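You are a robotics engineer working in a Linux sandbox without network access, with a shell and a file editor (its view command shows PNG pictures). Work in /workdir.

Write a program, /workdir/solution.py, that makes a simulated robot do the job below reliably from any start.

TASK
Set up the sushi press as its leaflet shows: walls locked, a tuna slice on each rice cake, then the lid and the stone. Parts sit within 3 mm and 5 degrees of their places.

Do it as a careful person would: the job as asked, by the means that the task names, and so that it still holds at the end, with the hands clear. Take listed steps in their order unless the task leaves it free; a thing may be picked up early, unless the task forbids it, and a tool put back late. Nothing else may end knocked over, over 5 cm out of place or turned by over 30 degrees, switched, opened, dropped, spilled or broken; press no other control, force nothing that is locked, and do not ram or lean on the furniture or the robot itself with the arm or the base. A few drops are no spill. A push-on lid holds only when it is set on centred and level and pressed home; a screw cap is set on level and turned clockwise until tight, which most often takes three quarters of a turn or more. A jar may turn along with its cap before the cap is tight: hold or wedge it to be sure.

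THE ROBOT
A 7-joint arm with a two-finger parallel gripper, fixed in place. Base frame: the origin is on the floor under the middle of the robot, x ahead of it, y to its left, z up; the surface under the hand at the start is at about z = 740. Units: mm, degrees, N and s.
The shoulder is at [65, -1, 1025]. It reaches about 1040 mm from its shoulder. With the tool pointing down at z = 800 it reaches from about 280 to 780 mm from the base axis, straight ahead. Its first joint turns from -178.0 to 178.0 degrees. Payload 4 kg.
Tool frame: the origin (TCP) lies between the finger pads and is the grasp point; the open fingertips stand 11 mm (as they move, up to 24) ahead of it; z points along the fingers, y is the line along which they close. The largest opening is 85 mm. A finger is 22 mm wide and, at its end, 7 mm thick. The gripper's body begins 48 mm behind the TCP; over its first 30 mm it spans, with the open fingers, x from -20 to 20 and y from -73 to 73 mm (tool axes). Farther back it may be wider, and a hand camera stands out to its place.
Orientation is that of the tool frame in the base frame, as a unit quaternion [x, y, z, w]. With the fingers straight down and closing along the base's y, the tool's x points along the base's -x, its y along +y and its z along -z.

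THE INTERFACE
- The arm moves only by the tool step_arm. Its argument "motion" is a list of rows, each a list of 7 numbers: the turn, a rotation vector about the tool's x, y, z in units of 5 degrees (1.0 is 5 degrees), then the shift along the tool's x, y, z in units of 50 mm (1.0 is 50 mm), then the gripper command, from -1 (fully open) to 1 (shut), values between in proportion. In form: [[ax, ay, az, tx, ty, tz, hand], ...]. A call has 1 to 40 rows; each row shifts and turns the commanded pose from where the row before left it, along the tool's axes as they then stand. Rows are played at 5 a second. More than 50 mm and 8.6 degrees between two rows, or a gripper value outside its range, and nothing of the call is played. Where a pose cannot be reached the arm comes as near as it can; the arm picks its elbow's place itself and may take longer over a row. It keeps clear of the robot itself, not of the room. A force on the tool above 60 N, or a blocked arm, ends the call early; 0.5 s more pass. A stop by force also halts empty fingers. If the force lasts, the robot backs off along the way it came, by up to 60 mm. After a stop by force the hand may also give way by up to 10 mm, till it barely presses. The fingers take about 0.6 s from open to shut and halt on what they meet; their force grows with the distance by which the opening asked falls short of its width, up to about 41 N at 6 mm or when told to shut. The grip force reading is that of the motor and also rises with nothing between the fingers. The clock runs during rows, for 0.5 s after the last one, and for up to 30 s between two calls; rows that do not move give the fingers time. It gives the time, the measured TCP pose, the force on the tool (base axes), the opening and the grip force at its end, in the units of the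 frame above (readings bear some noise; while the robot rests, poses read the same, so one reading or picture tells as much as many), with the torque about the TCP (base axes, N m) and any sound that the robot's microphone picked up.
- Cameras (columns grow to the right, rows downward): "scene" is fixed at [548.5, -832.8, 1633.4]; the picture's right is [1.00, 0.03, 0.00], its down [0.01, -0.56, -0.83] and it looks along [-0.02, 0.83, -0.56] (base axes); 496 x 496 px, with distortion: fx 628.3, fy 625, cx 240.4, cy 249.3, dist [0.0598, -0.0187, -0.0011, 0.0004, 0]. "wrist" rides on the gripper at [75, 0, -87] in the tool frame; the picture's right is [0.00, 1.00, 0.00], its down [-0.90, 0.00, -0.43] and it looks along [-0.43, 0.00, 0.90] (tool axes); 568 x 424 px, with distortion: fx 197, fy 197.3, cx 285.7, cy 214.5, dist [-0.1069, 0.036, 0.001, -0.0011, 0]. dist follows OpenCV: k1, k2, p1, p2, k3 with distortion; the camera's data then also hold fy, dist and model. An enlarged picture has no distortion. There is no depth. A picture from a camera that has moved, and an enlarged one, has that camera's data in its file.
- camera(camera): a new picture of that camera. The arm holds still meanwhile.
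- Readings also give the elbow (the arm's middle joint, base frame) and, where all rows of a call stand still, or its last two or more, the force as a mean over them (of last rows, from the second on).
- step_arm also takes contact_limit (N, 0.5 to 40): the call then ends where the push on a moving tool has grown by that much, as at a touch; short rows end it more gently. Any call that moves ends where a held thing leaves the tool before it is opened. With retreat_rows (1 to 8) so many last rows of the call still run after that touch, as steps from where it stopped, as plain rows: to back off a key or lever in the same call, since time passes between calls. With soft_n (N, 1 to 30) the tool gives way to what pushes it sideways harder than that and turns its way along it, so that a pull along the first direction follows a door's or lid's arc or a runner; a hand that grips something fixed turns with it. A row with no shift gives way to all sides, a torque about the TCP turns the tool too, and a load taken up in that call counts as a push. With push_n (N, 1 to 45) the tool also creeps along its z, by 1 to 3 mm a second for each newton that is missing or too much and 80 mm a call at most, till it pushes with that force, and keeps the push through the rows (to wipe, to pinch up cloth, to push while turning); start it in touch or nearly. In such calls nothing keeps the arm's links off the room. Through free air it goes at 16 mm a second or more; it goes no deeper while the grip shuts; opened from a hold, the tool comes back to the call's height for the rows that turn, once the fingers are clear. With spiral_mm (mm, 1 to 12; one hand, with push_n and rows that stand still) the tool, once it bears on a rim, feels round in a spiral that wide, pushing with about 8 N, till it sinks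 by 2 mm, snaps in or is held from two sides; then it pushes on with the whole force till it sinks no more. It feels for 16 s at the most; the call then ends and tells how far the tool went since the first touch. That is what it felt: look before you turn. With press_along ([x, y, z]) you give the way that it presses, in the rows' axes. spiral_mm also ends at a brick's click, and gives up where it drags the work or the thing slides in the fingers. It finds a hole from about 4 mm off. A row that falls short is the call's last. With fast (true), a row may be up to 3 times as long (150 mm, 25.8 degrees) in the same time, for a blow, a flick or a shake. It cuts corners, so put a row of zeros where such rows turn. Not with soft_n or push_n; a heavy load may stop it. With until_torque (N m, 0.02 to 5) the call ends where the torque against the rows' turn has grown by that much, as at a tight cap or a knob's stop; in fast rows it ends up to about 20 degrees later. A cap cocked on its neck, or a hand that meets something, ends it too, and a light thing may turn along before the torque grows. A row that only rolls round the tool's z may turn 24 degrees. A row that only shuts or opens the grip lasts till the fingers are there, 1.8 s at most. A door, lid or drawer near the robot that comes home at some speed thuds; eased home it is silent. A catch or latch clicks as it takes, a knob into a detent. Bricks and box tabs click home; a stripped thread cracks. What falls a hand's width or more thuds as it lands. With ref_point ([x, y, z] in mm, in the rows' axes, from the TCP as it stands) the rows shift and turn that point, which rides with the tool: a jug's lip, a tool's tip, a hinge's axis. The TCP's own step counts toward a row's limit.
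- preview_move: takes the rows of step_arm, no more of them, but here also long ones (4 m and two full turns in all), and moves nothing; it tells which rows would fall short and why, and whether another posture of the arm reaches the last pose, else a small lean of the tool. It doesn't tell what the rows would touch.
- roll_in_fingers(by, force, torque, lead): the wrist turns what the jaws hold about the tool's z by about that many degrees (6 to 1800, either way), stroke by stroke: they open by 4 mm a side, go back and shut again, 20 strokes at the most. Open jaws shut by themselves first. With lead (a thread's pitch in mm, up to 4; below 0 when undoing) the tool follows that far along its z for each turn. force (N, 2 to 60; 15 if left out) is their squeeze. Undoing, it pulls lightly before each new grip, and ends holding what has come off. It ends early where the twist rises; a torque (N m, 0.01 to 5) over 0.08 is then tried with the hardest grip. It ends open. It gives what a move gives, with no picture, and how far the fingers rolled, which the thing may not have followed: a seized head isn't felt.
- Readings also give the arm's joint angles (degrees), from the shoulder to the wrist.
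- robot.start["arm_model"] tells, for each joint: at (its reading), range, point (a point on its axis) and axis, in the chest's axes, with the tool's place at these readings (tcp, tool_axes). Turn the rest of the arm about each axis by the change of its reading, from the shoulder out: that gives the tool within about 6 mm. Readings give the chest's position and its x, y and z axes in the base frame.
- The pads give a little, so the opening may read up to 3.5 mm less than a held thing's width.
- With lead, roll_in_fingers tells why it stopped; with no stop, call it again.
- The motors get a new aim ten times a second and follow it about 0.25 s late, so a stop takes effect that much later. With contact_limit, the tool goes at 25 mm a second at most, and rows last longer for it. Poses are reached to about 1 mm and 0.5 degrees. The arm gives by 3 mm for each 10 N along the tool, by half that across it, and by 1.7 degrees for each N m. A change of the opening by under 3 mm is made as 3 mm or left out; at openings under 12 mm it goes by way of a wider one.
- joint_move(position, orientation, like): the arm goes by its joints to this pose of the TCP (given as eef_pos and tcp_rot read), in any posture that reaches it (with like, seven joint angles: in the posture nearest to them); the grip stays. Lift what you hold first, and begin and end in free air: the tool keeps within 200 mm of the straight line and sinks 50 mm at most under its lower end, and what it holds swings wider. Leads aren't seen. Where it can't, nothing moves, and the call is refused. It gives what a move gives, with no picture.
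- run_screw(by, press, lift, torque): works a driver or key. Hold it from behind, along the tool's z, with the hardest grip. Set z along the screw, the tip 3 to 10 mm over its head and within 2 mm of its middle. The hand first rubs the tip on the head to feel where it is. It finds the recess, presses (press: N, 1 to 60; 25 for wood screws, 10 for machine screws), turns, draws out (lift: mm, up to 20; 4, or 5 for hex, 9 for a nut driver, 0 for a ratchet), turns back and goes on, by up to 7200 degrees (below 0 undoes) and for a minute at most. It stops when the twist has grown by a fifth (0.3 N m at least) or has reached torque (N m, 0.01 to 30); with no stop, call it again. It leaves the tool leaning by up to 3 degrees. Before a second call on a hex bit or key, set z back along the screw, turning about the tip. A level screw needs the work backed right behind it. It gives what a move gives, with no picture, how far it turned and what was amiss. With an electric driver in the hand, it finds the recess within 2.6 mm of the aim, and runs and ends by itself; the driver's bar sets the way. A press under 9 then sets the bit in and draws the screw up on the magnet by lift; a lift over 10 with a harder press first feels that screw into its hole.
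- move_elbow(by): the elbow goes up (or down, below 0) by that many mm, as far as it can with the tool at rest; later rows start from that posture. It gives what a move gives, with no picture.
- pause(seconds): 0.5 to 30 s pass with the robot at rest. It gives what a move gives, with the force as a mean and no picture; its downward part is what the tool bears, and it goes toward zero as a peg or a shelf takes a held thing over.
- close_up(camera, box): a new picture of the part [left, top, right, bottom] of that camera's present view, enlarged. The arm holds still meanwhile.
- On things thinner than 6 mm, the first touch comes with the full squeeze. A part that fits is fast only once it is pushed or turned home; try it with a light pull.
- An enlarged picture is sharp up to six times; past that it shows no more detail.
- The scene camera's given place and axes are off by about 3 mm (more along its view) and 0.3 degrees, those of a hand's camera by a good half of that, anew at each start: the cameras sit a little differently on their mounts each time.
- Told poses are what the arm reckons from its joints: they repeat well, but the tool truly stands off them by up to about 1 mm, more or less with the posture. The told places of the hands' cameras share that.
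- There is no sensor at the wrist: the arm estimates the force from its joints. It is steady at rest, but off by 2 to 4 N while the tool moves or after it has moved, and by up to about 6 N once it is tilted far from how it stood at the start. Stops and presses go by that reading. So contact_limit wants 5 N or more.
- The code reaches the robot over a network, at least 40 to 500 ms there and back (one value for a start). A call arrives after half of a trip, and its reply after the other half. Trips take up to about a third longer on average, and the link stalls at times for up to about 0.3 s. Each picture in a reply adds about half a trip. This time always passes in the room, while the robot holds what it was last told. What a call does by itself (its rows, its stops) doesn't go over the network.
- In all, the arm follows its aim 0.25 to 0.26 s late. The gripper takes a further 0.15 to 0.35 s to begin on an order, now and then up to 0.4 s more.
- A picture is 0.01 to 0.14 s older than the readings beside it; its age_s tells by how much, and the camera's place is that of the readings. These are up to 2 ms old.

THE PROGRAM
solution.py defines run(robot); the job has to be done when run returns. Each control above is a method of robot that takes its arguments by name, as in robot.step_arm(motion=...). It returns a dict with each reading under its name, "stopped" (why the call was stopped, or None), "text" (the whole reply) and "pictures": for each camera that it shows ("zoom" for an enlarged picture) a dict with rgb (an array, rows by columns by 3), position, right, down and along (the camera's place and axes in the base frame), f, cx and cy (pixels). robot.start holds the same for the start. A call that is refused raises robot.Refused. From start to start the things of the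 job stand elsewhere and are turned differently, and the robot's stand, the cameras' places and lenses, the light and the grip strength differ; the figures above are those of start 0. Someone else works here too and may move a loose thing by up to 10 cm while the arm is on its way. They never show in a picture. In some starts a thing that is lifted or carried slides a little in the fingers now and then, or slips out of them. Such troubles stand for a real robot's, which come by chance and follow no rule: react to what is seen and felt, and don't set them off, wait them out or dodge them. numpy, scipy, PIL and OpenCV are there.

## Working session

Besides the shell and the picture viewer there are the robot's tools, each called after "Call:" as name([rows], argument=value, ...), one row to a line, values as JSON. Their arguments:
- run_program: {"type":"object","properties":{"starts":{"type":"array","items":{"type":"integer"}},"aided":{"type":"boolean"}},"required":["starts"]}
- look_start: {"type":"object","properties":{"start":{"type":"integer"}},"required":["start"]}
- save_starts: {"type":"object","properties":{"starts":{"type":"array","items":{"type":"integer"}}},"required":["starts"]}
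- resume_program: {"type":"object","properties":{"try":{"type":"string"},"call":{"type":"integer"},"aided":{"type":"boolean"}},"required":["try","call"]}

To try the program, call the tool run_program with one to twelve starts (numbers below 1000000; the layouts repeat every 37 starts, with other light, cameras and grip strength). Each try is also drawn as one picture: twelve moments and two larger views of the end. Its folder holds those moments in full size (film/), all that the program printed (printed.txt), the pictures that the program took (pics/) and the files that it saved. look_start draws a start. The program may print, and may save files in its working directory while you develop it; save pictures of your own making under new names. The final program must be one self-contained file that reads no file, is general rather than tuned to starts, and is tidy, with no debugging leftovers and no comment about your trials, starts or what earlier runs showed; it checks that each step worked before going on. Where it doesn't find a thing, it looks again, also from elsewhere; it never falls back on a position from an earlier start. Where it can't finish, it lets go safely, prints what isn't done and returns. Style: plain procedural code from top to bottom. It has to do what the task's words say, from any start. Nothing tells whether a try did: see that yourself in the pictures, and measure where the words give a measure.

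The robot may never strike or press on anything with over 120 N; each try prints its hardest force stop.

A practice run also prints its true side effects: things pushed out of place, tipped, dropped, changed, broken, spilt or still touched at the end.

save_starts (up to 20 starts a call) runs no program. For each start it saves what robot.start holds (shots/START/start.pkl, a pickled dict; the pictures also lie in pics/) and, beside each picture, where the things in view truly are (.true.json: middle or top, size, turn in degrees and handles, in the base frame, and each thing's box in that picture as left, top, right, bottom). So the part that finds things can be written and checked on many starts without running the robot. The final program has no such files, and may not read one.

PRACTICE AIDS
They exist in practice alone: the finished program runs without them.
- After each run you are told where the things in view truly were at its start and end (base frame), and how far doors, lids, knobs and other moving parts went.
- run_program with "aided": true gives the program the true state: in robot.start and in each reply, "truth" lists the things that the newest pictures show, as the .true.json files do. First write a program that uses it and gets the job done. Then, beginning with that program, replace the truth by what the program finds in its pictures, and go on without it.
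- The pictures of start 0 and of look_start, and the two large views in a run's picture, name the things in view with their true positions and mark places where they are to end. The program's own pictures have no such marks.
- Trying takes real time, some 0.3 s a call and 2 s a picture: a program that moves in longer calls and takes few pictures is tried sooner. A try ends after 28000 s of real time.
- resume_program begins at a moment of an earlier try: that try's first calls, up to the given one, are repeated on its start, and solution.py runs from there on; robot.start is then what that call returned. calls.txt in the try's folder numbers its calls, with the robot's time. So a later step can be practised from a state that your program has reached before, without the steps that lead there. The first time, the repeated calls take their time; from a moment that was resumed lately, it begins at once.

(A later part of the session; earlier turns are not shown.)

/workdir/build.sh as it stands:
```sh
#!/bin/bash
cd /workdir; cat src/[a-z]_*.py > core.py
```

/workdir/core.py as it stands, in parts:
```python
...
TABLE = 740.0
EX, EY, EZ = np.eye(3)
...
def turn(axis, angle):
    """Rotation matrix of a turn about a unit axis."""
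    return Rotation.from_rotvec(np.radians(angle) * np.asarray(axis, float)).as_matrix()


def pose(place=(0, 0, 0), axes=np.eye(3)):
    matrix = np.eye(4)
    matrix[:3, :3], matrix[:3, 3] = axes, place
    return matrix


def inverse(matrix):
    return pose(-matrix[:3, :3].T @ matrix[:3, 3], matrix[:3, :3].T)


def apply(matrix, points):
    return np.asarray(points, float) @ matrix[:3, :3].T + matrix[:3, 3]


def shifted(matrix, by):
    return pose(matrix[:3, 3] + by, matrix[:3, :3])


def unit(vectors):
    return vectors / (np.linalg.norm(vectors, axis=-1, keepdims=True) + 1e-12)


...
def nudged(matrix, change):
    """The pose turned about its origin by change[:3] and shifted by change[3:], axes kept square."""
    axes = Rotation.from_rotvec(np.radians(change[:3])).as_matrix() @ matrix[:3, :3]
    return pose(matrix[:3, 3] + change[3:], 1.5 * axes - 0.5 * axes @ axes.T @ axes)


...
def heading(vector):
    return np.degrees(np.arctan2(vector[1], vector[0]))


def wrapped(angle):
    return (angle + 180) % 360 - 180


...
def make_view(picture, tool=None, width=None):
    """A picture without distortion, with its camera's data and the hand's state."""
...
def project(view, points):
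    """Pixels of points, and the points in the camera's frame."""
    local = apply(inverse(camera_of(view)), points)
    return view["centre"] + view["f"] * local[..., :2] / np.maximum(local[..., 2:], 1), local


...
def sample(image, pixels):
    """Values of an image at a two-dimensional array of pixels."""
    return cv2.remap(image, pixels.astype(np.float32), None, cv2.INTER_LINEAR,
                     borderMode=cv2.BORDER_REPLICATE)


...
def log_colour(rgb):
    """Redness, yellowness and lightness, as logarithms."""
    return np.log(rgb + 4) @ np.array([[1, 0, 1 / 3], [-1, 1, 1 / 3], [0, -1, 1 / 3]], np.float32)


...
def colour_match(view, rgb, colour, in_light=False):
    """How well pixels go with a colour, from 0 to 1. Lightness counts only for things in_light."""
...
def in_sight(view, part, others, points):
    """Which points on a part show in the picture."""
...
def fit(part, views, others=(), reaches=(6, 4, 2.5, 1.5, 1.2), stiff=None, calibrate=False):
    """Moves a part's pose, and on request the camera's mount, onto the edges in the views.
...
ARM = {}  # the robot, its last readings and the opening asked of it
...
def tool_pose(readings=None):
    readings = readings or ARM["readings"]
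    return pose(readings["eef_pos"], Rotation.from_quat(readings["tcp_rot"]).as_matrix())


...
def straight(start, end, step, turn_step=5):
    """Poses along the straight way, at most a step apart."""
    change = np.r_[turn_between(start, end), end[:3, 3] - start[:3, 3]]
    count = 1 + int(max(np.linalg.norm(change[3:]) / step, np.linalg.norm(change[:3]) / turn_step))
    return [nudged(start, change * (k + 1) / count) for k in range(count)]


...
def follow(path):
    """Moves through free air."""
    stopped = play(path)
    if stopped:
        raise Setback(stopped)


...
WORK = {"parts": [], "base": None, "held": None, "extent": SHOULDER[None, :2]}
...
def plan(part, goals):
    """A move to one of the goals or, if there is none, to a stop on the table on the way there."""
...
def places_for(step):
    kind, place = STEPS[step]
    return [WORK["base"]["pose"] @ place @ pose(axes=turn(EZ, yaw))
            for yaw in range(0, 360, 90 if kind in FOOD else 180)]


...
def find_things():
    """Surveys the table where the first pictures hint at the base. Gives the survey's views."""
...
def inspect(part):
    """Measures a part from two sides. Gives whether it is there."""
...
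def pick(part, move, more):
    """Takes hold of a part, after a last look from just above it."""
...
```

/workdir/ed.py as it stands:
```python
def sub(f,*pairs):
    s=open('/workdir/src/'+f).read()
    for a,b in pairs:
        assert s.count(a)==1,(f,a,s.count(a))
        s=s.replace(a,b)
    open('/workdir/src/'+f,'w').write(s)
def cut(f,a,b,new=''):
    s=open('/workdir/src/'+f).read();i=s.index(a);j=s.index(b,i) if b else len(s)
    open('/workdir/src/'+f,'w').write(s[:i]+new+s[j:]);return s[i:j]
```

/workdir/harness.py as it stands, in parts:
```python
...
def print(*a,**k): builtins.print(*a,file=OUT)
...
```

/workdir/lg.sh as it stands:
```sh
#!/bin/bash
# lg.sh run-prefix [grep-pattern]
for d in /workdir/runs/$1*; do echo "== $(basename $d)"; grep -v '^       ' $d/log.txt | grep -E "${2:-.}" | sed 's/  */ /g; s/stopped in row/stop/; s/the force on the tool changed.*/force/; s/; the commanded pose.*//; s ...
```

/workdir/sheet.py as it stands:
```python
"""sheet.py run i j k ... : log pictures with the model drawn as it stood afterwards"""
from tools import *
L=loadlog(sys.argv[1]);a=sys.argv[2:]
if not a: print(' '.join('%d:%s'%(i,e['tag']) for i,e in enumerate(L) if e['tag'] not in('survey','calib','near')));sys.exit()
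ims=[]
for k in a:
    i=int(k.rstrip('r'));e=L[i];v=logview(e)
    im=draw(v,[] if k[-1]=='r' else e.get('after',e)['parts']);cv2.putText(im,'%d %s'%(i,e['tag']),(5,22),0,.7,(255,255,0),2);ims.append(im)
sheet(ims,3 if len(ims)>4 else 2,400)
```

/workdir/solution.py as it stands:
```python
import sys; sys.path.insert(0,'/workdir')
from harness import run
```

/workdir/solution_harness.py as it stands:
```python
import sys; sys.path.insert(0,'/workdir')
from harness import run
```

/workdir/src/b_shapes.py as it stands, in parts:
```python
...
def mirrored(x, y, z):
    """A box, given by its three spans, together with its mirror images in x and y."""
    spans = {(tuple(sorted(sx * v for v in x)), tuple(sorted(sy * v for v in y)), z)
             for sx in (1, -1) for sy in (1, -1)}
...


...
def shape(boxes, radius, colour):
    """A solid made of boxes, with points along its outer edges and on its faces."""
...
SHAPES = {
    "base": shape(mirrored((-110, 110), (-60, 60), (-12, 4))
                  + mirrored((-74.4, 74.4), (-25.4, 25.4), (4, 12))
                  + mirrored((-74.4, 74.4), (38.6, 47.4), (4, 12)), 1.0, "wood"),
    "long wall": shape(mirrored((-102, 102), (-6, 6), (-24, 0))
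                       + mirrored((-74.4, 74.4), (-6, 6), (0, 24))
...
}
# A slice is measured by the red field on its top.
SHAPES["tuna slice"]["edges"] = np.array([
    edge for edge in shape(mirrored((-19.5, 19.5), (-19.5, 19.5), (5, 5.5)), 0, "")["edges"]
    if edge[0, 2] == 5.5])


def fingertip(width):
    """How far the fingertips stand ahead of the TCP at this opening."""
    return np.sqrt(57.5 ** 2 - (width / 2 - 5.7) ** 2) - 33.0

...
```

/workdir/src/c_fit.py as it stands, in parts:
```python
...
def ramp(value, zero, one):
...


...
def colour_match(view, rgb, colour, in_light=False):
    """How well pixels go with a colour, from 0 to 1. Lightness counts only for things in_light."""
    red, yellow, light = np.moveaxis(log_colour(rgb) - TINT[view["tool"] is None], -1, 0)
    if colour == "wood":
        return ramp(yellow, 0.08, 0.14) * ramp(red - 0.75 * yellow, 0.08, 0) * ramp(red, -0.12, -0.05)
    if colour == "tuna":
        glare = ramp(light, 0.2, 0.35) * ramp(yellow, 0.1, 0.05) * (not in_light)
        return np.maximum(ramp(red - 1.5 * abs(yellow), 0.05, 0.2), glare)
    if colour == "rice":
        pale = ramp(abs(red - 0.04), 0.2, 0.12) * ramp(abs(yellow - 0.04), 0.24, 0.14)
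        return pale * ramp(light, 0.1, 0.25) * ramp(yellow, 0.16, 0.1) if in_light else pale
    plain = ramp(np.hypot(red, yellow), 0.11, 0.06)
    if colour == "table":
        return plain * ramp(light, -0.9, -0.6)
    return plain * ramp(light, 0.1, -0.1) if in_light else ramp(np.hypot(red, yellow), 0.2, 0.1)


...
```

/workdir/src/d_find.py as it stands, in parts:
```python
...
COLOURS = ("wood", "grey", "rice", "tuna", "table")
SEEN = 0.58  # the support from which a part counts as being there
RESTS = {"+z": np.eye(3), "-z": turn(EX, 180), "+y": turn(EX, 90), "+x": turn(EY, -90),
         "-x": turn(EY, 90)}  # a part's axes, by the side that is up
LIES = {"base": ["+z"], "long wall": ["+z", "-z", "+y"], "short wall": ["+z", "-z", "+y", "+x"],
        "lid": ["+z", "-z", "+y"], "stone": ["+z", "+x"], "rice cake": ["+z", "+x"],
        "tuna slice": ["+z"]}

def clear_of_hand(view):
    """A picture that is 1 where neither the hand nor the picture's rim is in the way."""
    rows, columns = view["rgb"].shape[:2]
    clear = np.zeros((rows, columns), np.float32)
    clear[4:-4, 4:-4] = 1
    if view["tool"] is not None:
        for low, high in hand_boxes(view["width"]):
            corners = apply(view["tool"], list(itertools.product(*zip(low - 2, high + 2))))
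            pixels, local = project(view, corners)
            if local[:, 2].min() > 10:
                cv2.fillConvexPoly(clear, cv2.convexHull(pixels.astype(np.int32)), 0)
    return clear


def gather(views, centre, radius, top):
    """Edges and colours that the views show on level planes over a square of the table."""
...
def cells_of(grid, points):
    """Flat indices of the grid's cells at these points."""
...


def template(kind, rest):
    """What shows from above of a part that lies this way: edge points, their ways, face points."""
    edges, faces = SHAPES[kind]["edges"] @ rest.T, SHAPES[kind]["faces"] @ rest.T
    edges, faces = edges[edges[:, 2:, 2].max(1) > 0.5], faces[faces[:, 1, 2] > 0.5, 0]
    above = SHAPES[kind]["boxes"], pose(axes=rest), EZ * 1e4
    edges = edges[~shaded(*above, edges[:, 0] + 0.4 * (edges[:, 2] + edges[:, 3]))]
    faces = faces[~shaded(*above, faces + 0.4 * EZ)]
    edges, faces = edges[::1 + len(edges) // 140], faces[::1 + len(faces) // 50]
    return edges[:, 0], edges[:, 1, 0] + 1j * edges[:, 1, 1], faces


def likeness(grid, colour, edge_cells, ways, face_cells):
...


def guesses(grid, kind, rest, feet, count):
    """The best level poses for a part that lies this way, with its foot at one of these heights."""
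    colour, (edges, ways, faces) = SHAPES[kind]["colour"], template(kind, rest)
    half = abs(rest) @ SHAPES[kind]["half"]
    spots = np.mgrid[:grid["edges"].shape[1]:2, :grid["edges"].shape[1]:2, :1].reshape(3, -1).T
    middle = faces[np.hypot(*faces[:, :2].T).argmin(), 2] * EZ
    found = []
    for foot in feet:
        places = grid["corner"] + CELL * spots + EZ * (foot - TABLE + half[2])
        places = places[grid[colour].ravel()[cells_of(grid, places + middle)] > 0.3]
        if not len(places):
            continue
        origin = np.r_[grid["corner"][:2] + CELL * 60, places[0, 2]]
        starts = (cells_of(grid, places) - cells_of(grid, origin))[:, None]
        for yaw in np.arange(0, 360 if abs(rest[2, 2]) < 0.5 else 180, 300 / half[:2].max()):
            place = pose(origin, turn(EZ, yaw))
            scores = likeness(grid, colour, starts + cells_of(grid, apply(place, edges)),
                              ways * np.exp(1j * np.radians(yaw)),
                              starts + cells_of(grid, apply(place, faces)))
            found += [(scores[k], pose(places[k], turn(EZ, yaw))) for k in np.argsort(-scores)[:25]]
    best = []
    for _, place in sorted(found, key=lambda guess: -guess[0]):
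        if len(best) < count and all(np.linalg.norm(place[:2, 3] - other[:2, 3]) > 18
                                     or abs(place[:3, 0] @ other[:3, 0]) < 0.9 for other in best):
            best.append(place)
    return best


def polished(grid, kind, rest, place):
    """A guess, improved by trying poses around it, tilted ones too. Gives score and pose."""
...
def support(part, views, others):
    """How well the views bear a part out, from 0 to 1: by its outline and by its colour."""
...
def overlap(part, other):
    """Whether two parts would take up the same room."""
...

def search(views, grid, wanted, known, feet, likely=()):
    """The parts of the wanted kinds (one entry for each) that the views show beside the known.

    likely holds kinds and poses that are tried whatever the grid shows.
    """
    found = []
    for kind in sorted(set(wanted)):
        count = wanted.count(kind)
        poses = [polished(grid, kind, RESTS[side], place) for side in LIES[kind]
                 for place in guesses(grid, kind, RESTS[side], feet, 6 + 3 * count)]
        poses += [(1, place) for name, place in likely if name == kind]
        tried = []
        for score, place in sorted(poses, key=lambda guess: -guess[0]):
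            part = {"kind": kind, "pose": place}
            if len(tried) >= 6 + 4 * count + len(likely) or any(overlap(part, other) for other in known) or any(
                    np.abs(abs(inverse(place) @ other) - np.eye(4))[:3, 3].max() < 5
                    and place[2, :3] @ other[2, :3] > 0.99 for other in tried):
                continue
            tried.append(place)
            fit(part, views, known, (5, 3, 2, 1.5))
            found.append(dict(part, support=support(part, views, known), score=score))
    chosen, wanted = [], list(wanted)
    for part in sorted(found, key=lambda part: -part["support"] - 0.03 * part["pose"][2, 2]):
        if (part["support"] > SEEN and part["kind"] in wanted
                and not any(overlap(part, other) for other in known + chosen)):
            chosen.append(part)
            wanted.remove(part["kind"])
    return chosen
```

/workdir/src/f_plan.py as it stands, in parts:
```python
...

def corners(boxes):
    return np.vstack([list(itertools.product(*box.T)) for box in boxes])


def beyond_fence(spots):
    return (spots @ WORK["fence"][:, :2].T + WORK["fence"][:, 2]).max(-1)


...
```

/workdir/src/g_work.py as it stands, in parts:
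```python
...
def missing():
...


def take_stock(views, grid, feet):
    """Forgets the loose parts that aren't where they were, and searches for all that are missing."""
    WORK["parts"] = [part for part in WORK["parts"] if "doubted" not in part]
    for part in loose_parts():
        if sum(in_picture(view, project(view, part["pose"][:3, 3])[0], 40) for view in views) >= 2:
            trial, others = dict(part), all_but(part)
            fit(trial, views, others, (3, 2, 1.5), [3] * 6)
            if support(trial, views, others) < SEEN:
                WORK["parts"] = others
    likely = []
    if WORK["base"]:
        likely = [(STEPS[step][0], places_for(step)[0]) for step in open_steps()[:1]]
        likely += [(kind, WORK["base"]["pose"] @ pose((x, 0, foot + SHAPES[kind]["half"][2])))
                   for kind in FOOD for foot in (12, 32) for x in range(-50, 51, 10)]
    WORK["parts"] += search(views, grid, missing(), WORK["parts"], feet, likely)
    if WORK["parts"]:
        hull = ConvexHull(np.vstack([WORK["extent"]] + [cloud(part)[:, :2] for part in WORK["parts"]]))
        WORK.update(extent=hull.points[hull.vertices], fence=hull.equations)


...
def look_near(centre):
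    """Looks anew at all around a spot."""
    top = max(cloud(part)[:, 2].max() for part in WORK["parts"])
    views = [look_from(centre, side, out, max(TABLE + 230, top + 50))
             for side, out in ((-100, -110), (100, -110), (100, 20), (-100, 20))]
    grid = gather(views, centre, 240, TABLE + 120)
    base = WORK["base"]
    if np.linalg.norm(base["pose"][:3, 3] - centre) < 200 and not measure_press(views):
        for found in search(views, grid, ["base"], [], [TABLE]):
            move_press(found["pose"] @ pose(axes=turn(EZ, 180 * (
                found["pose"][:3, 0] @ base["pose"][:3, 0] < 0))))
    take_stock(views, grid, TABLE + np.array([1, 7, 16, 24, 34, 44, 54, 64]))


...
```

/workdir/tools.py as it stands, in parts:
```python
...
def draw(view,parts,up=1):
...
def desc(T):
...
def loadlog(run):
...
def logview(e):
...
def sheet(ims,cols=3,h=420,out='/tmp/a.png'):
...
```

```bash
cd /workdir; cp core.py backup_v2.py; ./lg.sh 022 'opening (4[0-9]\.)' 60 | paste -sd' ' | fold -w 3000; python3 sheet.py 022_start0; python3 sheet.py 022_start22
```

```text
== 022_start0 [ 279.0] opening 48.6 -> 48.4 0.0 [ 280.4] opening 44.4 -> 44.8 1.2 [ 310.3] opening 48.6 -> 48.8 0.0 [ 311.4] opening 44.4 -> 44.8 0.1 [ 350.3] opening 48.2 -> 48.4 0.0 [ 351.7] opening 44.0 -> 43.2 2.3 [ 378.5] opening 48.6 -> 49.1 0.1 [ 379.8] opening 44.4 -> 44.8 1.8 [ 409.3] opening 44.55 -> 45.2 2.6 [ 439.8] opening 44.55 -> 45.5 1.6 [ 467.1] opening 44.55 -> 45.2 1.8 == 022_start22 [ 337.3] opening 48.6 -> 49.2 0.1 [ 338.8] opening 44.4 -> 44.8 1.0 [ 373.1] opening 48.6 -> 48.5 0.2 [ 374.4] opening 44.4 -> 44.8 0.9 [ 469.4] opening 48.2 -> 48.5 0.1 [ 470.9] opening 44.0 -> 43.1 2.7 [ 514.2] opening 47.800000000000004 -> 48.1 0.0 [ 515.6] opening 43.6 -> 43.1 4.7 [ 550.6] opening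 48.6 -> 48.5 0.1 [ 552.1] opening 44.4 -> 45.2 0.9 [ 588.1] opening 44.55 -> 45.6 1.4 [ 624.9] opening 44.55 -> 45.2 2.2 [ 663.0] opening 44.55 -> 44.5 5.1
0: 1: 20:inspect 21:inspect 22:hover 23:put 24:sits 25:inspect 26:inspect 27:hover 28:put 29:sits 30:inspect 31:inspect 32:hover 33:put 34:put 35:inspect 36:inspect 37:hover 38:put 39:put 40:sits 41:inspect 42:inspect 43:hover 44:put 45:inspect 46:inspect 47:hover 48:put 49:sits 50:inspect 51:inspect 52:hover 53:put 54:sits 55:inspect 56:inspect 57:hover 58:put 59:put 64:inspect 65:inspect 66:hover 67:put 68:sits 69:inspect 70:inspect 71:hover 72:put 73:sits 74:inspect 75:inspect 76:hover 77:put 78:sits 79:inspect 80:inspect 81:hover 82:put 83:sits 84:inspect 85:inspect 86:hover 87:put 88:sits 89:inspect 90:inspect 91:hover 92:put 93:sits 94:inspect 95:inspect 96:hover 97:put 98:sits
0: 1: 20:inspect 21:inspect 22:hover 23:put 24:put 25:sits 26:inspect 27:inspect 28:hover 29:put 30:inspect 31:inspect 32:hover 33:put 34:inspect 35:inspect 36:hover 37:put 38:sits 39:inspect 40:inspect 41:hover 42:put 43:sits 44:inspect 45:inspect 46:hover 47:put 48:sits 49:inspect 50:inspect 51:hover 52:put 53:sits 54:inspect 55:inspect 56:hover 57:put 62:inspect 63:inspect 64:hover 69:inspect 70:inspect 75:inspect 76:inspect 81:inspect 82:inspect 83:hover 84:put 85:put 90:inspect 91:inspect 92:hover 93:put 94:put 95:sits 96:inspect 97:inspect 98:hover 99:put 100:sits 101:inspect 102:inspect 103:hover 104:put 105:sits 106:inspect 107:inspect 108:hover 109:put 110:sits 111:inspect 112:inspect 113:hover 114:put 115:sits 116:inspect 117:inspect 118:hover 119:put 120:put 121:sits 122:inspect 123:inspect 124:hover 125:put 126:sits
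```

```bash
cd /workdir && ./lg.sh 022_start0 '^\[ 3[01]' 170 | sed -n 2,8p; python3 sheet.py 022_start0 55 56 57 57r 64 67; cp /tmp/a.png /tmp/b.png; python3 sheet.py 022_start22 57r 62 63r 81 83 84r
```

```text
[ 301.9] inspect rice cake True [584.27 223.29 754.54] yaw 139.29 tilt 0.00 s0.95
[ 301.9] plan True cpu 1.0 cost 7.3 width 47 open 65 release 59 lift 28.6 grip [ 0. 0. 24.18] from [ 23. 570. 779. 0. -0. 26.] to [ 47. 484. 827. -0. -0. 5.]
[ 309.0] feel short -1.20 side [-0.49 -0.02 1.2 ] F [-0.2, 0.8, 1.5] 
[ 309.0] hover [584.61 222.78 754.52] yaw 139.42 tilt 0.00 s0.91 TRUE-fit [ 0.4 0.2 -0.5] yaw -41 tilt 0 
[ 310.3] opening 48.6 -> 48.8 0.0
[ 311.4] opening 44.4 -> 44.8 0.1
[ 317.1] in hand False s0.13 TRUE-fit [-30.7 -40.3 -54.5] yaw -129 tilt 0 slid(tool) [0. 0. 0.] [0. 0. 0.] w 44.8 f 0.1 
```

View /tmp/b.png

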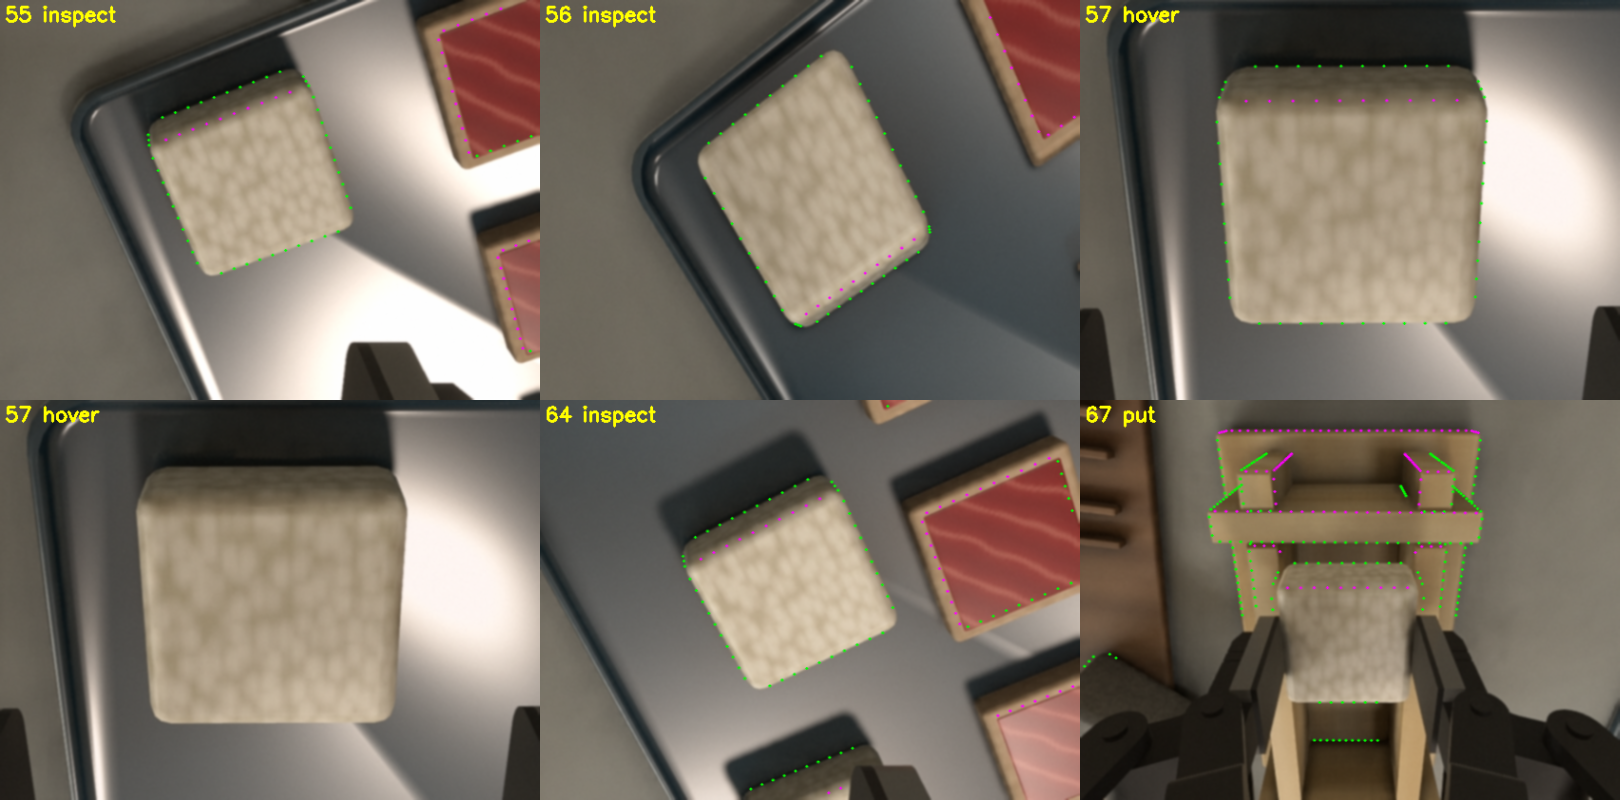

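View /tmp/a.png

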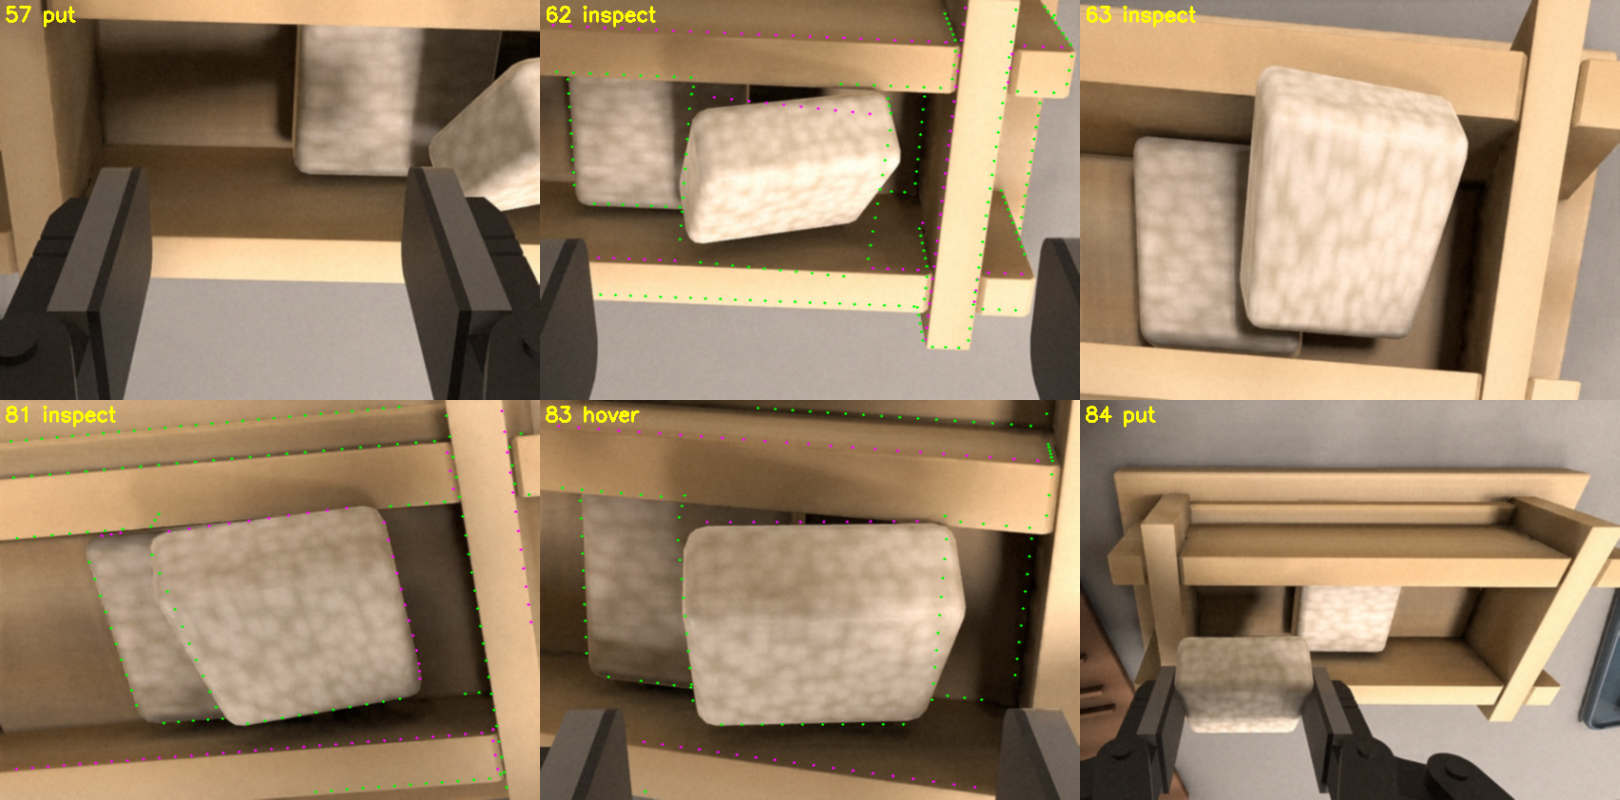

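```bash
cd /workdir && cat > exp3.py <<'E'
import sys; sys.path.insert(0,'/workdir')
import core as C
from core import *
def run(robot):
    ARM.update(robot=robot, readings=robot.start, opening=85.0)
    find_things()
    part=min([p for p in WORK['parts'] if p['kind']=='tuna slice'],key=lambda p:np.linalg.norm(p['pose'][:2,3]))
    inspect(part)
    move=plan(part,places_for(7));pick(part,move,0.4)
    t=tool_pose();follow(straight(t,shifted(t,200*EZ),20))
    cam=robot.start['pictures']['scene'];t=tool_pose()
    d=unit(np.array(cam['position'])-t[:3,3]);h=unit(d*[1,1,0])
    g=nudged(t,np.r_[np.cross(-EZ,h)*85,0,0,0])
    follow(straight(t,g,20))
    v=make_view(cam);px=project(v,tool_pose()[:3,3])[0]
    r=robot.close_up(camera='scene',box=[int(px[0]-42),int(px[1]-42),int(px[0]+42),int(px[1]+42)])
    cv2.imwrite('under.png',r['pictures']['zoom']['rgb'][...,::-1])
E
cp exp3.py solution.py
```

```text
(no output)
```

Call:
run_program(starts=[1])

```text
start 1: the program ran to its end; ended at 65 s after 38 calls; force stops 0; side effects: press tuna0 is still touched; picture: runs/023_start1/film.png
truly, at the start (base frame, mm): press base middle [476.0, 390.0, 752.0], turned -48.0 degrees; long press wall middle [294.0, 577.0, 772.0], turned -47.0 degrees; short press wall middle [188.0, 559.0, 772.0], turned -47.0 degrees; long press wall middle [261.0, 546.0, 772.0], turned -47.0 degrees; short press wall middle [269.0, 472.0, 772.0], turned -47.0 degrees; rice cake middle [494.0, 118.0, 754.0], turned -66.0 degrees; tuna slice middle [527.0, 46.0, 749.0], turned -66.0 degrees; rice cake middle [560.0, 148.0, 754.0], turned -66.0 degrees; tuna slice middle [593.0, 75.0, 749.0], turned -66.0 degrees; rice cake middle [625.0, 178.0, 754.0], turned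 -66.0 degrees; tuna slice middle [658.0, 105.0, 749.0], turned -66.0 degrees; press lid middle [61.0, 507.0, 765.0], turned 125.0 degrees; press stone middle [254.0, 390.0, 770.0], turned -14.0 degrees; draining board middle [221.0, 509.0, 747.0], turned -47.0 degrees; grinder nut middle [13.0, 734.0, 893.0], turned -45.0 degrees; grinder head middle [13.0, 734.0, 865.0], turned -45.0 degrees
truly, at the end (base frame, mm): press base middle [476.0, 390.0, 752.0], turned -48.0 degrees; long press wall middle [294.0, 577.0, 772.0], turned -47.0 degrees; short press wall middle [188.0, 559.0, 772.0], turned -47.0 degrees; long press wall middle [261.0, 546.0, 772.0], turned -47.0 degrees; short press wall middle [269.0, 472.0, 772.0], turned -47.0 degrees; rice cake middle [494.0, 118.0, 754.0], turned -66.0 degrees; tuna slice middle [529.0, 24.0, 988.0], turned -7.0 degrees; rice cake middle [560.0, 148.0, 754.0], turned -66.0 degrees; tuna slice middle [593.0, 75.0, 749.0], turned -66.0 degrees; rice cake middle [625.0, 178.0, 754.0], turned -66.0 degrees; tuna slice middle [658.0, 105.0, 749.0], turned -66.0 degrees; press lid middle [61.0, 507.0, 765.0], turned 125.0 degrees; press stone middle [254.0, 390.0, 770.0], turned -14.0 degrees; sushi plate middle [576.0, 112.0, 744.0], turned -66.0 degrees
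```

```bash
cd /workdir && cp runs/023_start1/under.png /tmp/a.png; cp solution_harness.py solution.py
```

```text
(no output)
```

View /tmp/a.png

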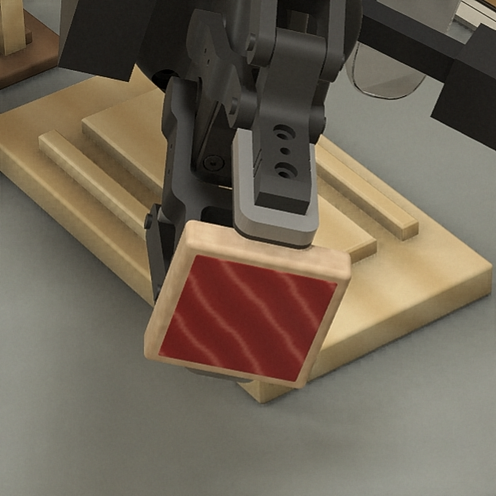

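```bash
cd /workdir && cat > /tmp/e2.py <<'E'
import sys; sys.path.insert(0,'/workdir')
from ed import *
sub('b_shapes.py',('''# A slice is measured by the red field on its top.
SHAPES["tuna slice"]["edges"] = np.array([
    edge for edge in shape(mirrored((-19.5, 19.5), (-19.5, 19.5), (5, 5.5)), 0, "")["edges"]
    if edge[0, 2] == 5.5])
''','''# A slice is measured by the red field on its top.
SHAPES["tuna slice"]["edges"] = np.array([
    edge for edge in shape(mirrored((-19.5, 19.5), (-19.5, 19.5), (5, 5.5)), 0, "")["edges"]
    if edge[0, 2] == 5.5])


def corners(boxes):
    return np.vstack([list(itertools.product(*box.T)) for box in boxes])
'''))
cut('f_plan.py','def corners(boxes):','def beyond_fence')
sub('d_find.py',('''def clear_of_hand(view):''','''def slants(kind):
    """A part's axes for all the ways in which it may lean on something."""
    step = min(22.5, 900 / SHAPES[kind]["half"][0])
    widest = 180 if SHAPES[kind]["colour"] == "wood" else 70
    return [turn(EY, pitch) @ turn(EX, roll) for pitch in (0, step, 2 * step)
            for roll in np.arange(-180, 180, 22.5) if abs(roll) <= widest and (pitch or roll > 0)]


def clear_of_hand(view):'''),
('''def template(kind, rest):''','''def unexplained(grid, known):
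    """A copy of the grid without the evidence that these parts account for."""
    free = np.ones(grid["edges"].size, bool)
    for part in known:
        for low, high in SHAPES[part["kind"]]["boxes"]:
            points = np.mgrid[tuple(slice(a - 1, b + 1.1, 1.5) for a, b in zip(low, high))]
            points = apply(part["pose"], points.reshape(3, -1).T)
            free[cells_of(grid, points)] = False
    free = free.reshape(grid["edges"].shape)
    return dict({name: grid[name] * free for name in ("edges", *COLOURS)}, corner=grid["corner"])


def template(kind, rest):'''),
('''        for yaw in np.arange(0, 360 if abs(rest[2, 2]) < 0.5 else 180, 300 / half[:2].max()):
            place = pose(origin, turn(EZ, yaw))
            scores = likeness(grid, colour, starts + cells_of(grid, apply(place, edges)),
                              ways * np.exp(1j * np.radians(yaw)),
                              starts + cells_of(grid, apply(place, faces)))
            found += [(scores[k], pose(places[k], turn(EZ, yaw))) for k in np.argsort(-scores)[:25]]
    best = []
    for _, place in sorted(found, key=lambda guess: -guess[0]):
        if len(best) < count and all(np.linalg.norm(place[:2, 3] - other[:2, 3]) > 18
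                                     or abs(place[:3, 0] @ other[:3, 0]) < 0.9 for other in best):
            best.append(place)
    return best
''','''        for yaw in np.arange(0, 180 if abs(rest[2, 2]) > 0.99 else 360, 300 / half[:2].max()):
            on_edges, on_faces = (cells_of(grid, apply(pose(origin, turn(EZ, yaw)), points))
                                  for points in (edges, faces))
            tinted = grid[colour].ravel().take(starts + on_faces[::5], mode="clip").mean(1)
            kept = np.nonzero(tinted > max(0.3, 0.7 * tinted.max()))[0]
            scores = likeness(grid, colour, starts[kept] + on_edges,
                              ways * np.exp(1j * np.radians(yaw)), starts[kept] + on_faces)
            found += [(scores[k], places[kept[k]], yaw) for k in np.argsort(-scores)[:12]]
    best = []
    for _, spot, yaw in sorted(found, key=lambda guess: -guess[0]):
        if all(np.hypot(*(spot - other)[:2]) > 18 or abs(wrapped(2 * (yaw - way))) > 50
               for other, way in best):
            best.append((spot, yaw))
            if len(best) == count:
                break
    return [pose(spot, turn(EZ, yaw)) for spot, yaw in best]
'''))
cut('d_find.py','def search(views',None,'''def candidates(kind, poses, count, views, known):
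    """So many of the best-scored poses, all different, fitted to the views and rated."""
    found, tried = [], []
    for score, place in sorted(poses, key=lambda guess: -guess[0]):
        part = {"kind": kind, "pose": place, "score": score}
        repeated = any(abs((inverse(place) @ other)[:3, 3]).max() < 5
                       and abs(place[:3, 0] @ other[:3, 0]) > 0.99
                       and place[2, :3] @ other[2, :3] > 0.99 for other in tried)
        if len(tried) < count and not repeated and not any(overlap(part, other) for other in known):
            tried.append(place)
            fit(part, views, known, (5, 3, 2, 1.5))
            found.append(dict(part, support=support(part, views, known)))
    return found


def best_of(found, wanted, known, least):
    """The best-supported parts of the wanted kinds that leave room for each other."""
    chosen, wanted = [], list(wanted)
    for part in sorted(found, key=lambda part: -part["support"] - 0.03 * part["pose"][2, 2]):
        if (part["support"] > least and part["kind"] in wanted
                and not any(overlap(part, other) for other in known + chosen)):
            chosen.append(part)
            wanted.remove(part["kind"])
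    return chosen


def search(views, grid, wanted, known, feet, likely=(), fallen=False):
    """The parts of the wanted kinds (one entry for each) that the views show beside the known.

    likely holds kinds and poses that are tried whatever the grid shows. Parts that may have
    fallen are looked for at all slants, unless they are plainly seen lying level.
    """
    found, grid = [], unexplained(grid, known)
    for kind in sorted(set(wanted)):
        count = wanted.count(kind)
        poses = [polished(grid, kind, RESTS[side], place) for side in LIES[kind]
                 for place in guesses(grid, kind, RESTS[side], feet, 6 + 3 * count)]
        hunches = [(1, place) for name, place in likely if name == kind]
        found += candidates(kind, poses + hunches, 6 + 4 * count + len(hunches), views, known)
        if fallen and len(best_of(found, [kind] * count, known, 0.85)) < count:
            poses = [polished(grid, kind, rest, place) for rest in slants(kind)
                     for place in guesses(grid, kind, rest, feet, 3 + count)]
            found += candidates(kind, poses, 40, views, known)
    return best_of(found, wanted, known, SEEN)
''')
sub('g_work.py',('def take_stock(views, grid, feet):','def take_stock(views, grid, feet, fallen=False):'),
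('WORK["parts"], feet, likely)','WORK["parts"], feet, likely, fallen)'),
('TABLE + np.array([1, 7, 16, 24, 34, 44, 54, 64]))','TABLE + np.array([1, 7, 16, 24, 34, 44, 54, 64]), True)'))
E
python3 /tmp/e2.py && ./build.sh && cat t5.py; cat > t10.py <<'E'
"""t10.py run first-index... : redo look_near's search offline from logged views"""
from tools import *
import time
def redo(run,i,L,show=True):
    views=[logview(e) for e in L[i:i+4]];e=L[i+3]
    known=[p for p in e['parts'] if 'doubted' not in p]
    C.WORK['parts']=known;C.WORK['base']=[p for p in known if p['kind']=='base'][0]
    centre=[p for p in e['parts'] if 'doubted' in p]
    centre=centre[0]['pose'][:3,3] if centre else C.WORK['base']['pose'][:3,3]
    t=time.time();grid=gather(views,centre,240,TABLE+120);n=len(known);want=missing()
    take_stock(views,grid,TABLE + np.array([1, 7, 16, 24, 34, 44, 54, 64]),True)
    print(run,i,want,'%.0fs'%(time.time()-t),'missing',missing())
    new=[p for p in C.WORK['parts'] if not any(p is q for q in known)]
    for p in new: print('   ',p['kind'],desc(p['pose']),'s%.2f score %.2f'%(p['support'],p['score']))
    return views,new
if __name__=='__main__':
    run=sys.argv[1];L=loadlog(run);ims=[]
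    idx=[int(a) for a in sys.argv[2:]] or [i for i,e in enumerate(L) if e['tag']=='near'][::4]
    for i in idx:
        views,new=redo(run,i,L)
        ims+=[draw(v,C.WORK['parts']) for v in views[1:3]]
    sheet(ims[:12],4,300)
E
export OMP_NUM_THREADS=1 OPENBLAS_NUM_THREADS=1; python3 t10.py 022_start22;  python3 t10.py 022_start0
```

```text
from tools import *
import time
S=[int(a) for a in sys.argv[1:]] or [0,2,3,7,8,9,11,19,22,23,31,34]
ALL=['base']+['long wall','short wall']*2+['lid','stone']+['rice cake','tuna slice']*3
def err(p,t):
    R=p['pose'][:3,:3];sym=90 if p['kind'] in('rice cake','tuna slice') else 180
    return np.linalg.norm(p['pose'][:3,3]-t['pose'][:3,3]),(heading(R[:,0])-heading(t['pose'][:3,0])+sym/2)%sym-sym/2,np.degrees(np.arccos(R[2,2]))-t['tilt']
for s in S:
    V=loadviews(f'runs/008_start{s}/views.pkl')[2:];T=truth(s)
    learn_tint(V);t0=time.process_time()
    b=[t for t in T if t['kind']=='base'][0]
    G=gather(V,b['pose'][:3,3],520,812);t1=time.process_time()
    F=[];sp=C.support;C.support=lambda p,v,o:(lambda r:(F.append(dict(p,support=r,score=0)),r)[1])(sp(p,v,o));P=search(V,G,ALL,[],(741,747));C.support=sp;t2=time.process_time()
    print('== start',s,'times %.1f %.1f'%(t1-t0,t2-t1),'found',len(P),'truth',len(T))
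    for kind in sorted(set(ALL)):
        out=''
        for p in P:
            if p['kind']!=kind: continue
            ts=[t for t in T if t['kind']==kind]
            e=min((err(p,t) for t in ts),default=(99,0,0))
            out+=' [s%.2f/%.2f d%.1f y%.1f t%.1f%s]'%(p['support'],p['score'],*e,' BAD' if e[0]>7 or abs(e[1])>4 or abs(e[2])>6 else '')
        wrong=[p for p in F if p['kind']==kind and all(err(p,t)[0]>8 or abs(err(p,t)[2])>30 for t in T if t['kind']==kind)]
        w=max(wrong,key=lambda p:p['support'],default=None)
        print('  %-10s'%kind,out,' | wrong: %.2f/%.2f'%(w['support'],w['score']) if w else '')
022_start22 58 ['rice cake'] 4s missing []
    rice cake [539.1  346.57 806.06] yaw -159.43 tilt 44.78 s0.92 score 0.15
022_start22 65 ['rice cake'] 4s missing ['rice cake']
022_start22 71 ['rice cake'] 4s missing []
    rice cake [543.56 328.6  797.78] yaw 120.71 tilt 4.43 s0.61 score 1.00
022_start22 77 ['rice cake'] 3s missing ['rice cake']
022_start22 86 ['rice cake'] 2s missing []
    rice cake [378.93 271.88 750.73] yaw 122.48 tilt 0.40 s0.90 score 0.59
022_start0 60 ['rice cake'] 2s missing []
    rice cake [563.7  169.5  754.28] yaw 52.72 tilt 0.90 s0.95 score 0.54
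```

```bash
cd /workdir && cat > /tmp/t.py <<'E'
import sys;sys.path.insert(0,'/workdir')
from t10 import *
L=loadlog('022_start22')
views,new=redo('',58,L);T=new[0]['pose'];known=[p for p in C.WORK['parts'] if p is not new[0]]
rest=turn(EZ,-heading(T[:3,0]))@T[:3,:3];place=pose(T[:3,3],turn(EZ,heading(T[:3,0])));print(rest)
ims=[]
for i in (58,65,71,77):
    views=[logview(e) for e in L[i:i+4]]
    g0=gather(views,T[:3,3],240,TABLE+120);g=unexplained(g0,known)
    edges,ways,faces=template('rice cake',rest)
    for G in (g0,g):
        ec=cells_of(G,apply(place,edges));fc=cells_of(G,apply(place,faces));w=ways*np.exp(1j*np.radians(heading(T[:3,0])))
        print(i,'edge %.2f colour %.2f'%((G['edges'].ravel()[ec]*np.conj(w**2)).real.mean(),G['rice'].ravel()[fc].mean()),'sup %.2f'%support(dict(kind='rice cake',pose=T),views,known))
    if i==65:
        for v in views:
            px=project(v,T[:3,3])[0].astype(int);im=draw(v,[]);cm=(colour_match(v,v['rgb'],'rice',True)*255).astype(np.uint8)
            s=np.s_[max(px[1]-70,0):px[1]+70,max(px[0]-70,0):px[0]+70]
            ims+=[im[s],np.dstack([cm]*3)[s]]
sheet(ims,4,280)
E
python3 /tmp/t.py
```

```text
 58 ['rice cake'] 4s missing []
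    rice cake [539.1  346.57 806.06] yaw -159.43 tilt 44.78 s0.92 score 0.15
[[ 0.76 -0.23  0.61]
 [-0.    0.94  0.35]
 [-0.65 -0.26  0.71]]
58 edge 0.40 colour 0.50 sup 0.92
58 edge 0.40 colour 0.50 sup 0.92
65 edge 0.41 colour 0.24 sup 0.94
65 edge 0.41 colour 0.24 sup 0.94
71 edge 0.41 colour 0.32 sup 0.94
71 edge 0.41 colour 0.32 sup 0.94
77 edge 0.40 colour 0.29 sup 0.94
77 edge 0.40 colour 0.29 sup 0.94
```

View /tmp/a.png

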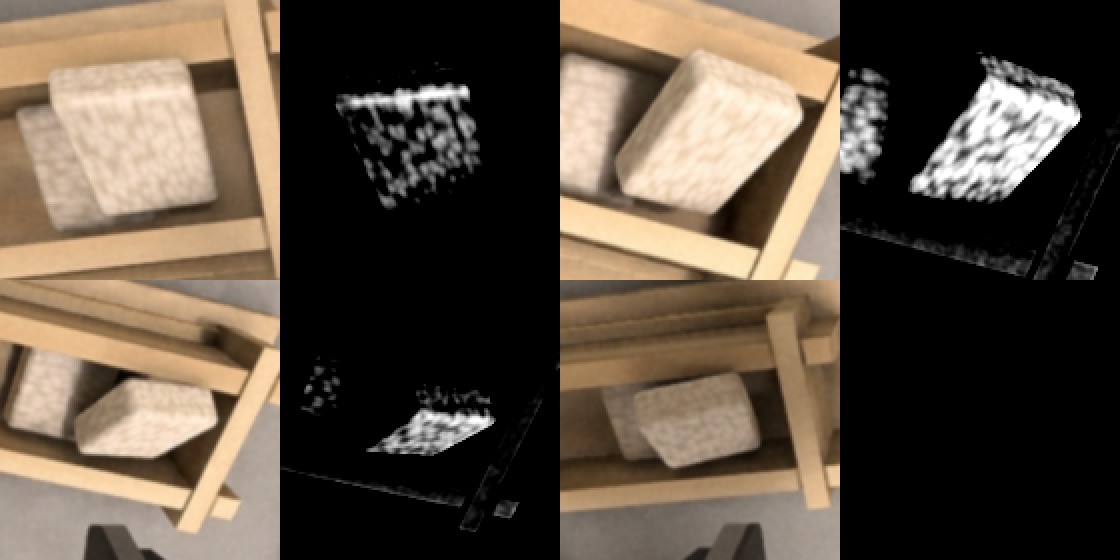

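```bash
cd /workdir && cat > /tmp/t.py <<'E'
import sys;sys.path.insert(0,'/workdir')
from t10 import *
def stats(views,p,parts):
    out=[]
    for v in views:
        m=SHAPES[p['kind']];n=m['faces'][:,1]@p['pose'][:3,:3].T;pts=apply(p['pose'],m['faces'][:,0])+.4*n
        pts=pts[in_sight(v,p,parts,pts)&(n[:,2]>.4)]
        if len(pts): out.append(log_colour(sample(cv2.GaussianBlur(v['rgb'],(0,0),1.5),project(v,pts)[0][None])[0])-C.TINT[False])
    return np.vstack(out) if out else np.zeros((1,3))
def show(n,a): print('%-22s'%n,*['%s %s'%(c,np.percentile(a[:,k],[10,50,90])) for k,c in enumerate('ryl')])
L=loadlog('022_start22')
views,new=redo('',58,L);parts=C.WORK['parts'];views=[logview(e) for e in L[65:69]+L[77:81]]
for p in parts:
    if p['kind'] in('rice cake','long wall','base'): show(p['kind']+str(p.get('step','')),stats(views,p,parts))
for run in ('022_start0','018_start1','022_start22'):
    L=loadlog(run);print(run)
    for tag in('sits','inspect'):
      for kind in ('rice cake','short wall'):
        a=[]
        for e in L:
            if e['tag']==tag:
                v=logview(e);ps=e.get('after',e)['parts']
                a+=[stats([v],p,ps) for p in ps if p['kind']==kind and (tag=='inspect')!=('step' in p)]
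        a=np.vstack(a);show(tag+' '+kind,a[a.any(1)])
E
python3 /tmp/t.py
```

```text
 58 ['rice cake'] 4s missing []
    rice cake [539.1  346.57 806.06] yaw -159.43 tilt 44.78 s0.92 score 0.15
rice cake              r [-0.07 -0.03  0.  ] y [-0.02  0.01  0.03] l [0.23 0.27 0.31]
long wall0             r [0.03 0.11 0.13] y [0.16 0.18 0.23] l [-0.22  0.07  0.19]
rice cake4             r [0.04 0.05 0.12] y [0.04 0.07 0.17] l [-0.97 -0.09  0.16]
base                   r [0.12 0.14 0.17] y [0.19 0.23 0.28] l [-0.86 -0.38 -0.07]
long wall1             r [0.13 0.15 0.18] y [0.23 0.25 0.3 ] l [-0.41 -0.09  0.06]
rice cake              r [0.01 0.05 0.07] y [0.05 0.07 0.11] l [-0.25  0.07  0.23]
022_start0
sits rice cake         r [0.05 0.06 0.09] y [0.04 0.08 0.12] l [-0.44 -0.05  0.19]
sits short wall        r [0.1  0.11 0.12] y [0.15 0.18 0.2 ] l [0.03 0.17 0.34]
inspect rice cake      r [0.04 0.04 0.05] y [0.03 0.04 0.06] l [0.25 0.38 0.45]
inspect short wall     r [0.1  0.13 0.14] y [0.16 0.21 0.26] l [0.08 0.19 0.3 ]
018_start1
sits rice cake         r [0.05 0.1  0.13] y [0.05 0.12 0.2 ] l [-0.73 -0.26  0.2 ]
sits short wall        r [0.1  0.12 0.14] y [0.17 0.18 0.25] l [-0.2   0.07  0.25]
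inspect rice cake      r [0.02 0.03 0.05] y [0.   0.04 0.08] l [0.25 0.34 0.39]
inspect short wall     r [0.11 0.12 0.13] y [0.17 0.2  0.22] l [-0.01  0.11  0.23]
022_start22
sits rice cake         r [0.04 0.06 0.12] y [0.05 0.11 0.18] l [-0.69 -0.08  0.19]
sits short wall        r [0.01 0.11 0.14] y [0.15 0.18 0.24] l [-0.34  0.05  0.2 ]
inspect rice cake      r [-0.04  0.05  0.07] y [0.03 0.07 0.14] l [-0.28  0.12  0.28]
inspect short wall     r [0.09 0.11 0.12] y [0.17 0.18 0.19] l [-0.05  0.06  0.13]
```

```bash
cd /workdir && python3 - <<'E'
from ed import *
sub('c_fit.py',('''        return pale * ramp(light, 0.1, 0.25) * ramp(yellow, 0.16, 0.1) if in_light else pale
''','''        creamy = 0.7 * ramp(yellow, 0.02, 0.05) * ramp(red, 0.01, 0.03) * ramp(light, -0.9, -0.5)
        bright = np.maximum(ramp(light, 0.1, 0.25), creamy)
        return pale * bright * ramp(yellow, 0.17, 0.11) if in_light else pale
'''))
E
./build.sh; export OMP_NUM_THREADS=1 OPENBLAS_NUM_THREADS=1; python3 t10.py 022_start22 & python3 t5.py > /tmp/t5.txt; wait; grep -E '==|BAD' /tmp/t5.txt | cut -c1-150; grep -o 'wrong: [0-9.]*' /tmp/t5.txt | sort | tail -4
```

```text
022_start22 58 ['rice cake'] 5s missing []
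    rice cake [539.1  346.57 806.06] yaw -159.40 tilt 44.75 s0.93 score 0.22
022_start22 65 ['rice cake'] 4s missing []
    rice cake [539.17 346.46 805.82] yaw 124.16 tilt 44.54 s0.95 score 0.15
022_start22 71 ['rice cake'] 4s missing []
    rice cake [539.32 346.45 805.75] yaw -55.79 tilt 44.62 s0.95 score 0.27
022_start22 77 ['rice cake'] 4s missing []
    rice cake [539.16 346.52 805.68] yaw -159.37 tilt 44.67 s0.94 score 0.20
022_start22 86 ['rice cake'] 2s missing []
    rice cake [378.93 271.88 750.72] yaw 122.51 tilt 0.42 s0.90 score 0.73
== start 0 times 4.0 8.4 found 13 truth 13
== start 2 times 3.9 8.0 found 13 truth 13
== start 3 times 4.1 8.9 found 13 truth 13
== start 7 times 4.0 8.3 found 13 truth 13
== start 8 times 4.1 8.5 found 13 truth 13
== start 9 times 3.9 8.6 found 12 truth 13
== start 11 times 4.0 8.4 found 13 truth 13
== start 19 times 4.0 8.3 found 13 truth 13
== start 22 times 4.0 8.6 found 13 truth 13
== start 23 times 4.1 8.1 found 13 truth 13
== start 31 times 4.0 8.0 found 13 truth 13
  tuna slice  [s0.96/0.73 d2.5 y-0.5 t3.0] [s0.93/0.73 d3.4 y-0.1 t2.1] [s0.91/0.51 d3.6 y1.2 t6.2 BAD] 
== start 34 times 4.0 8.0 found 13 truth 13
wrong: 0.89
wrong: 0.90
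wrong: 0.90
wrong: 0.91
```

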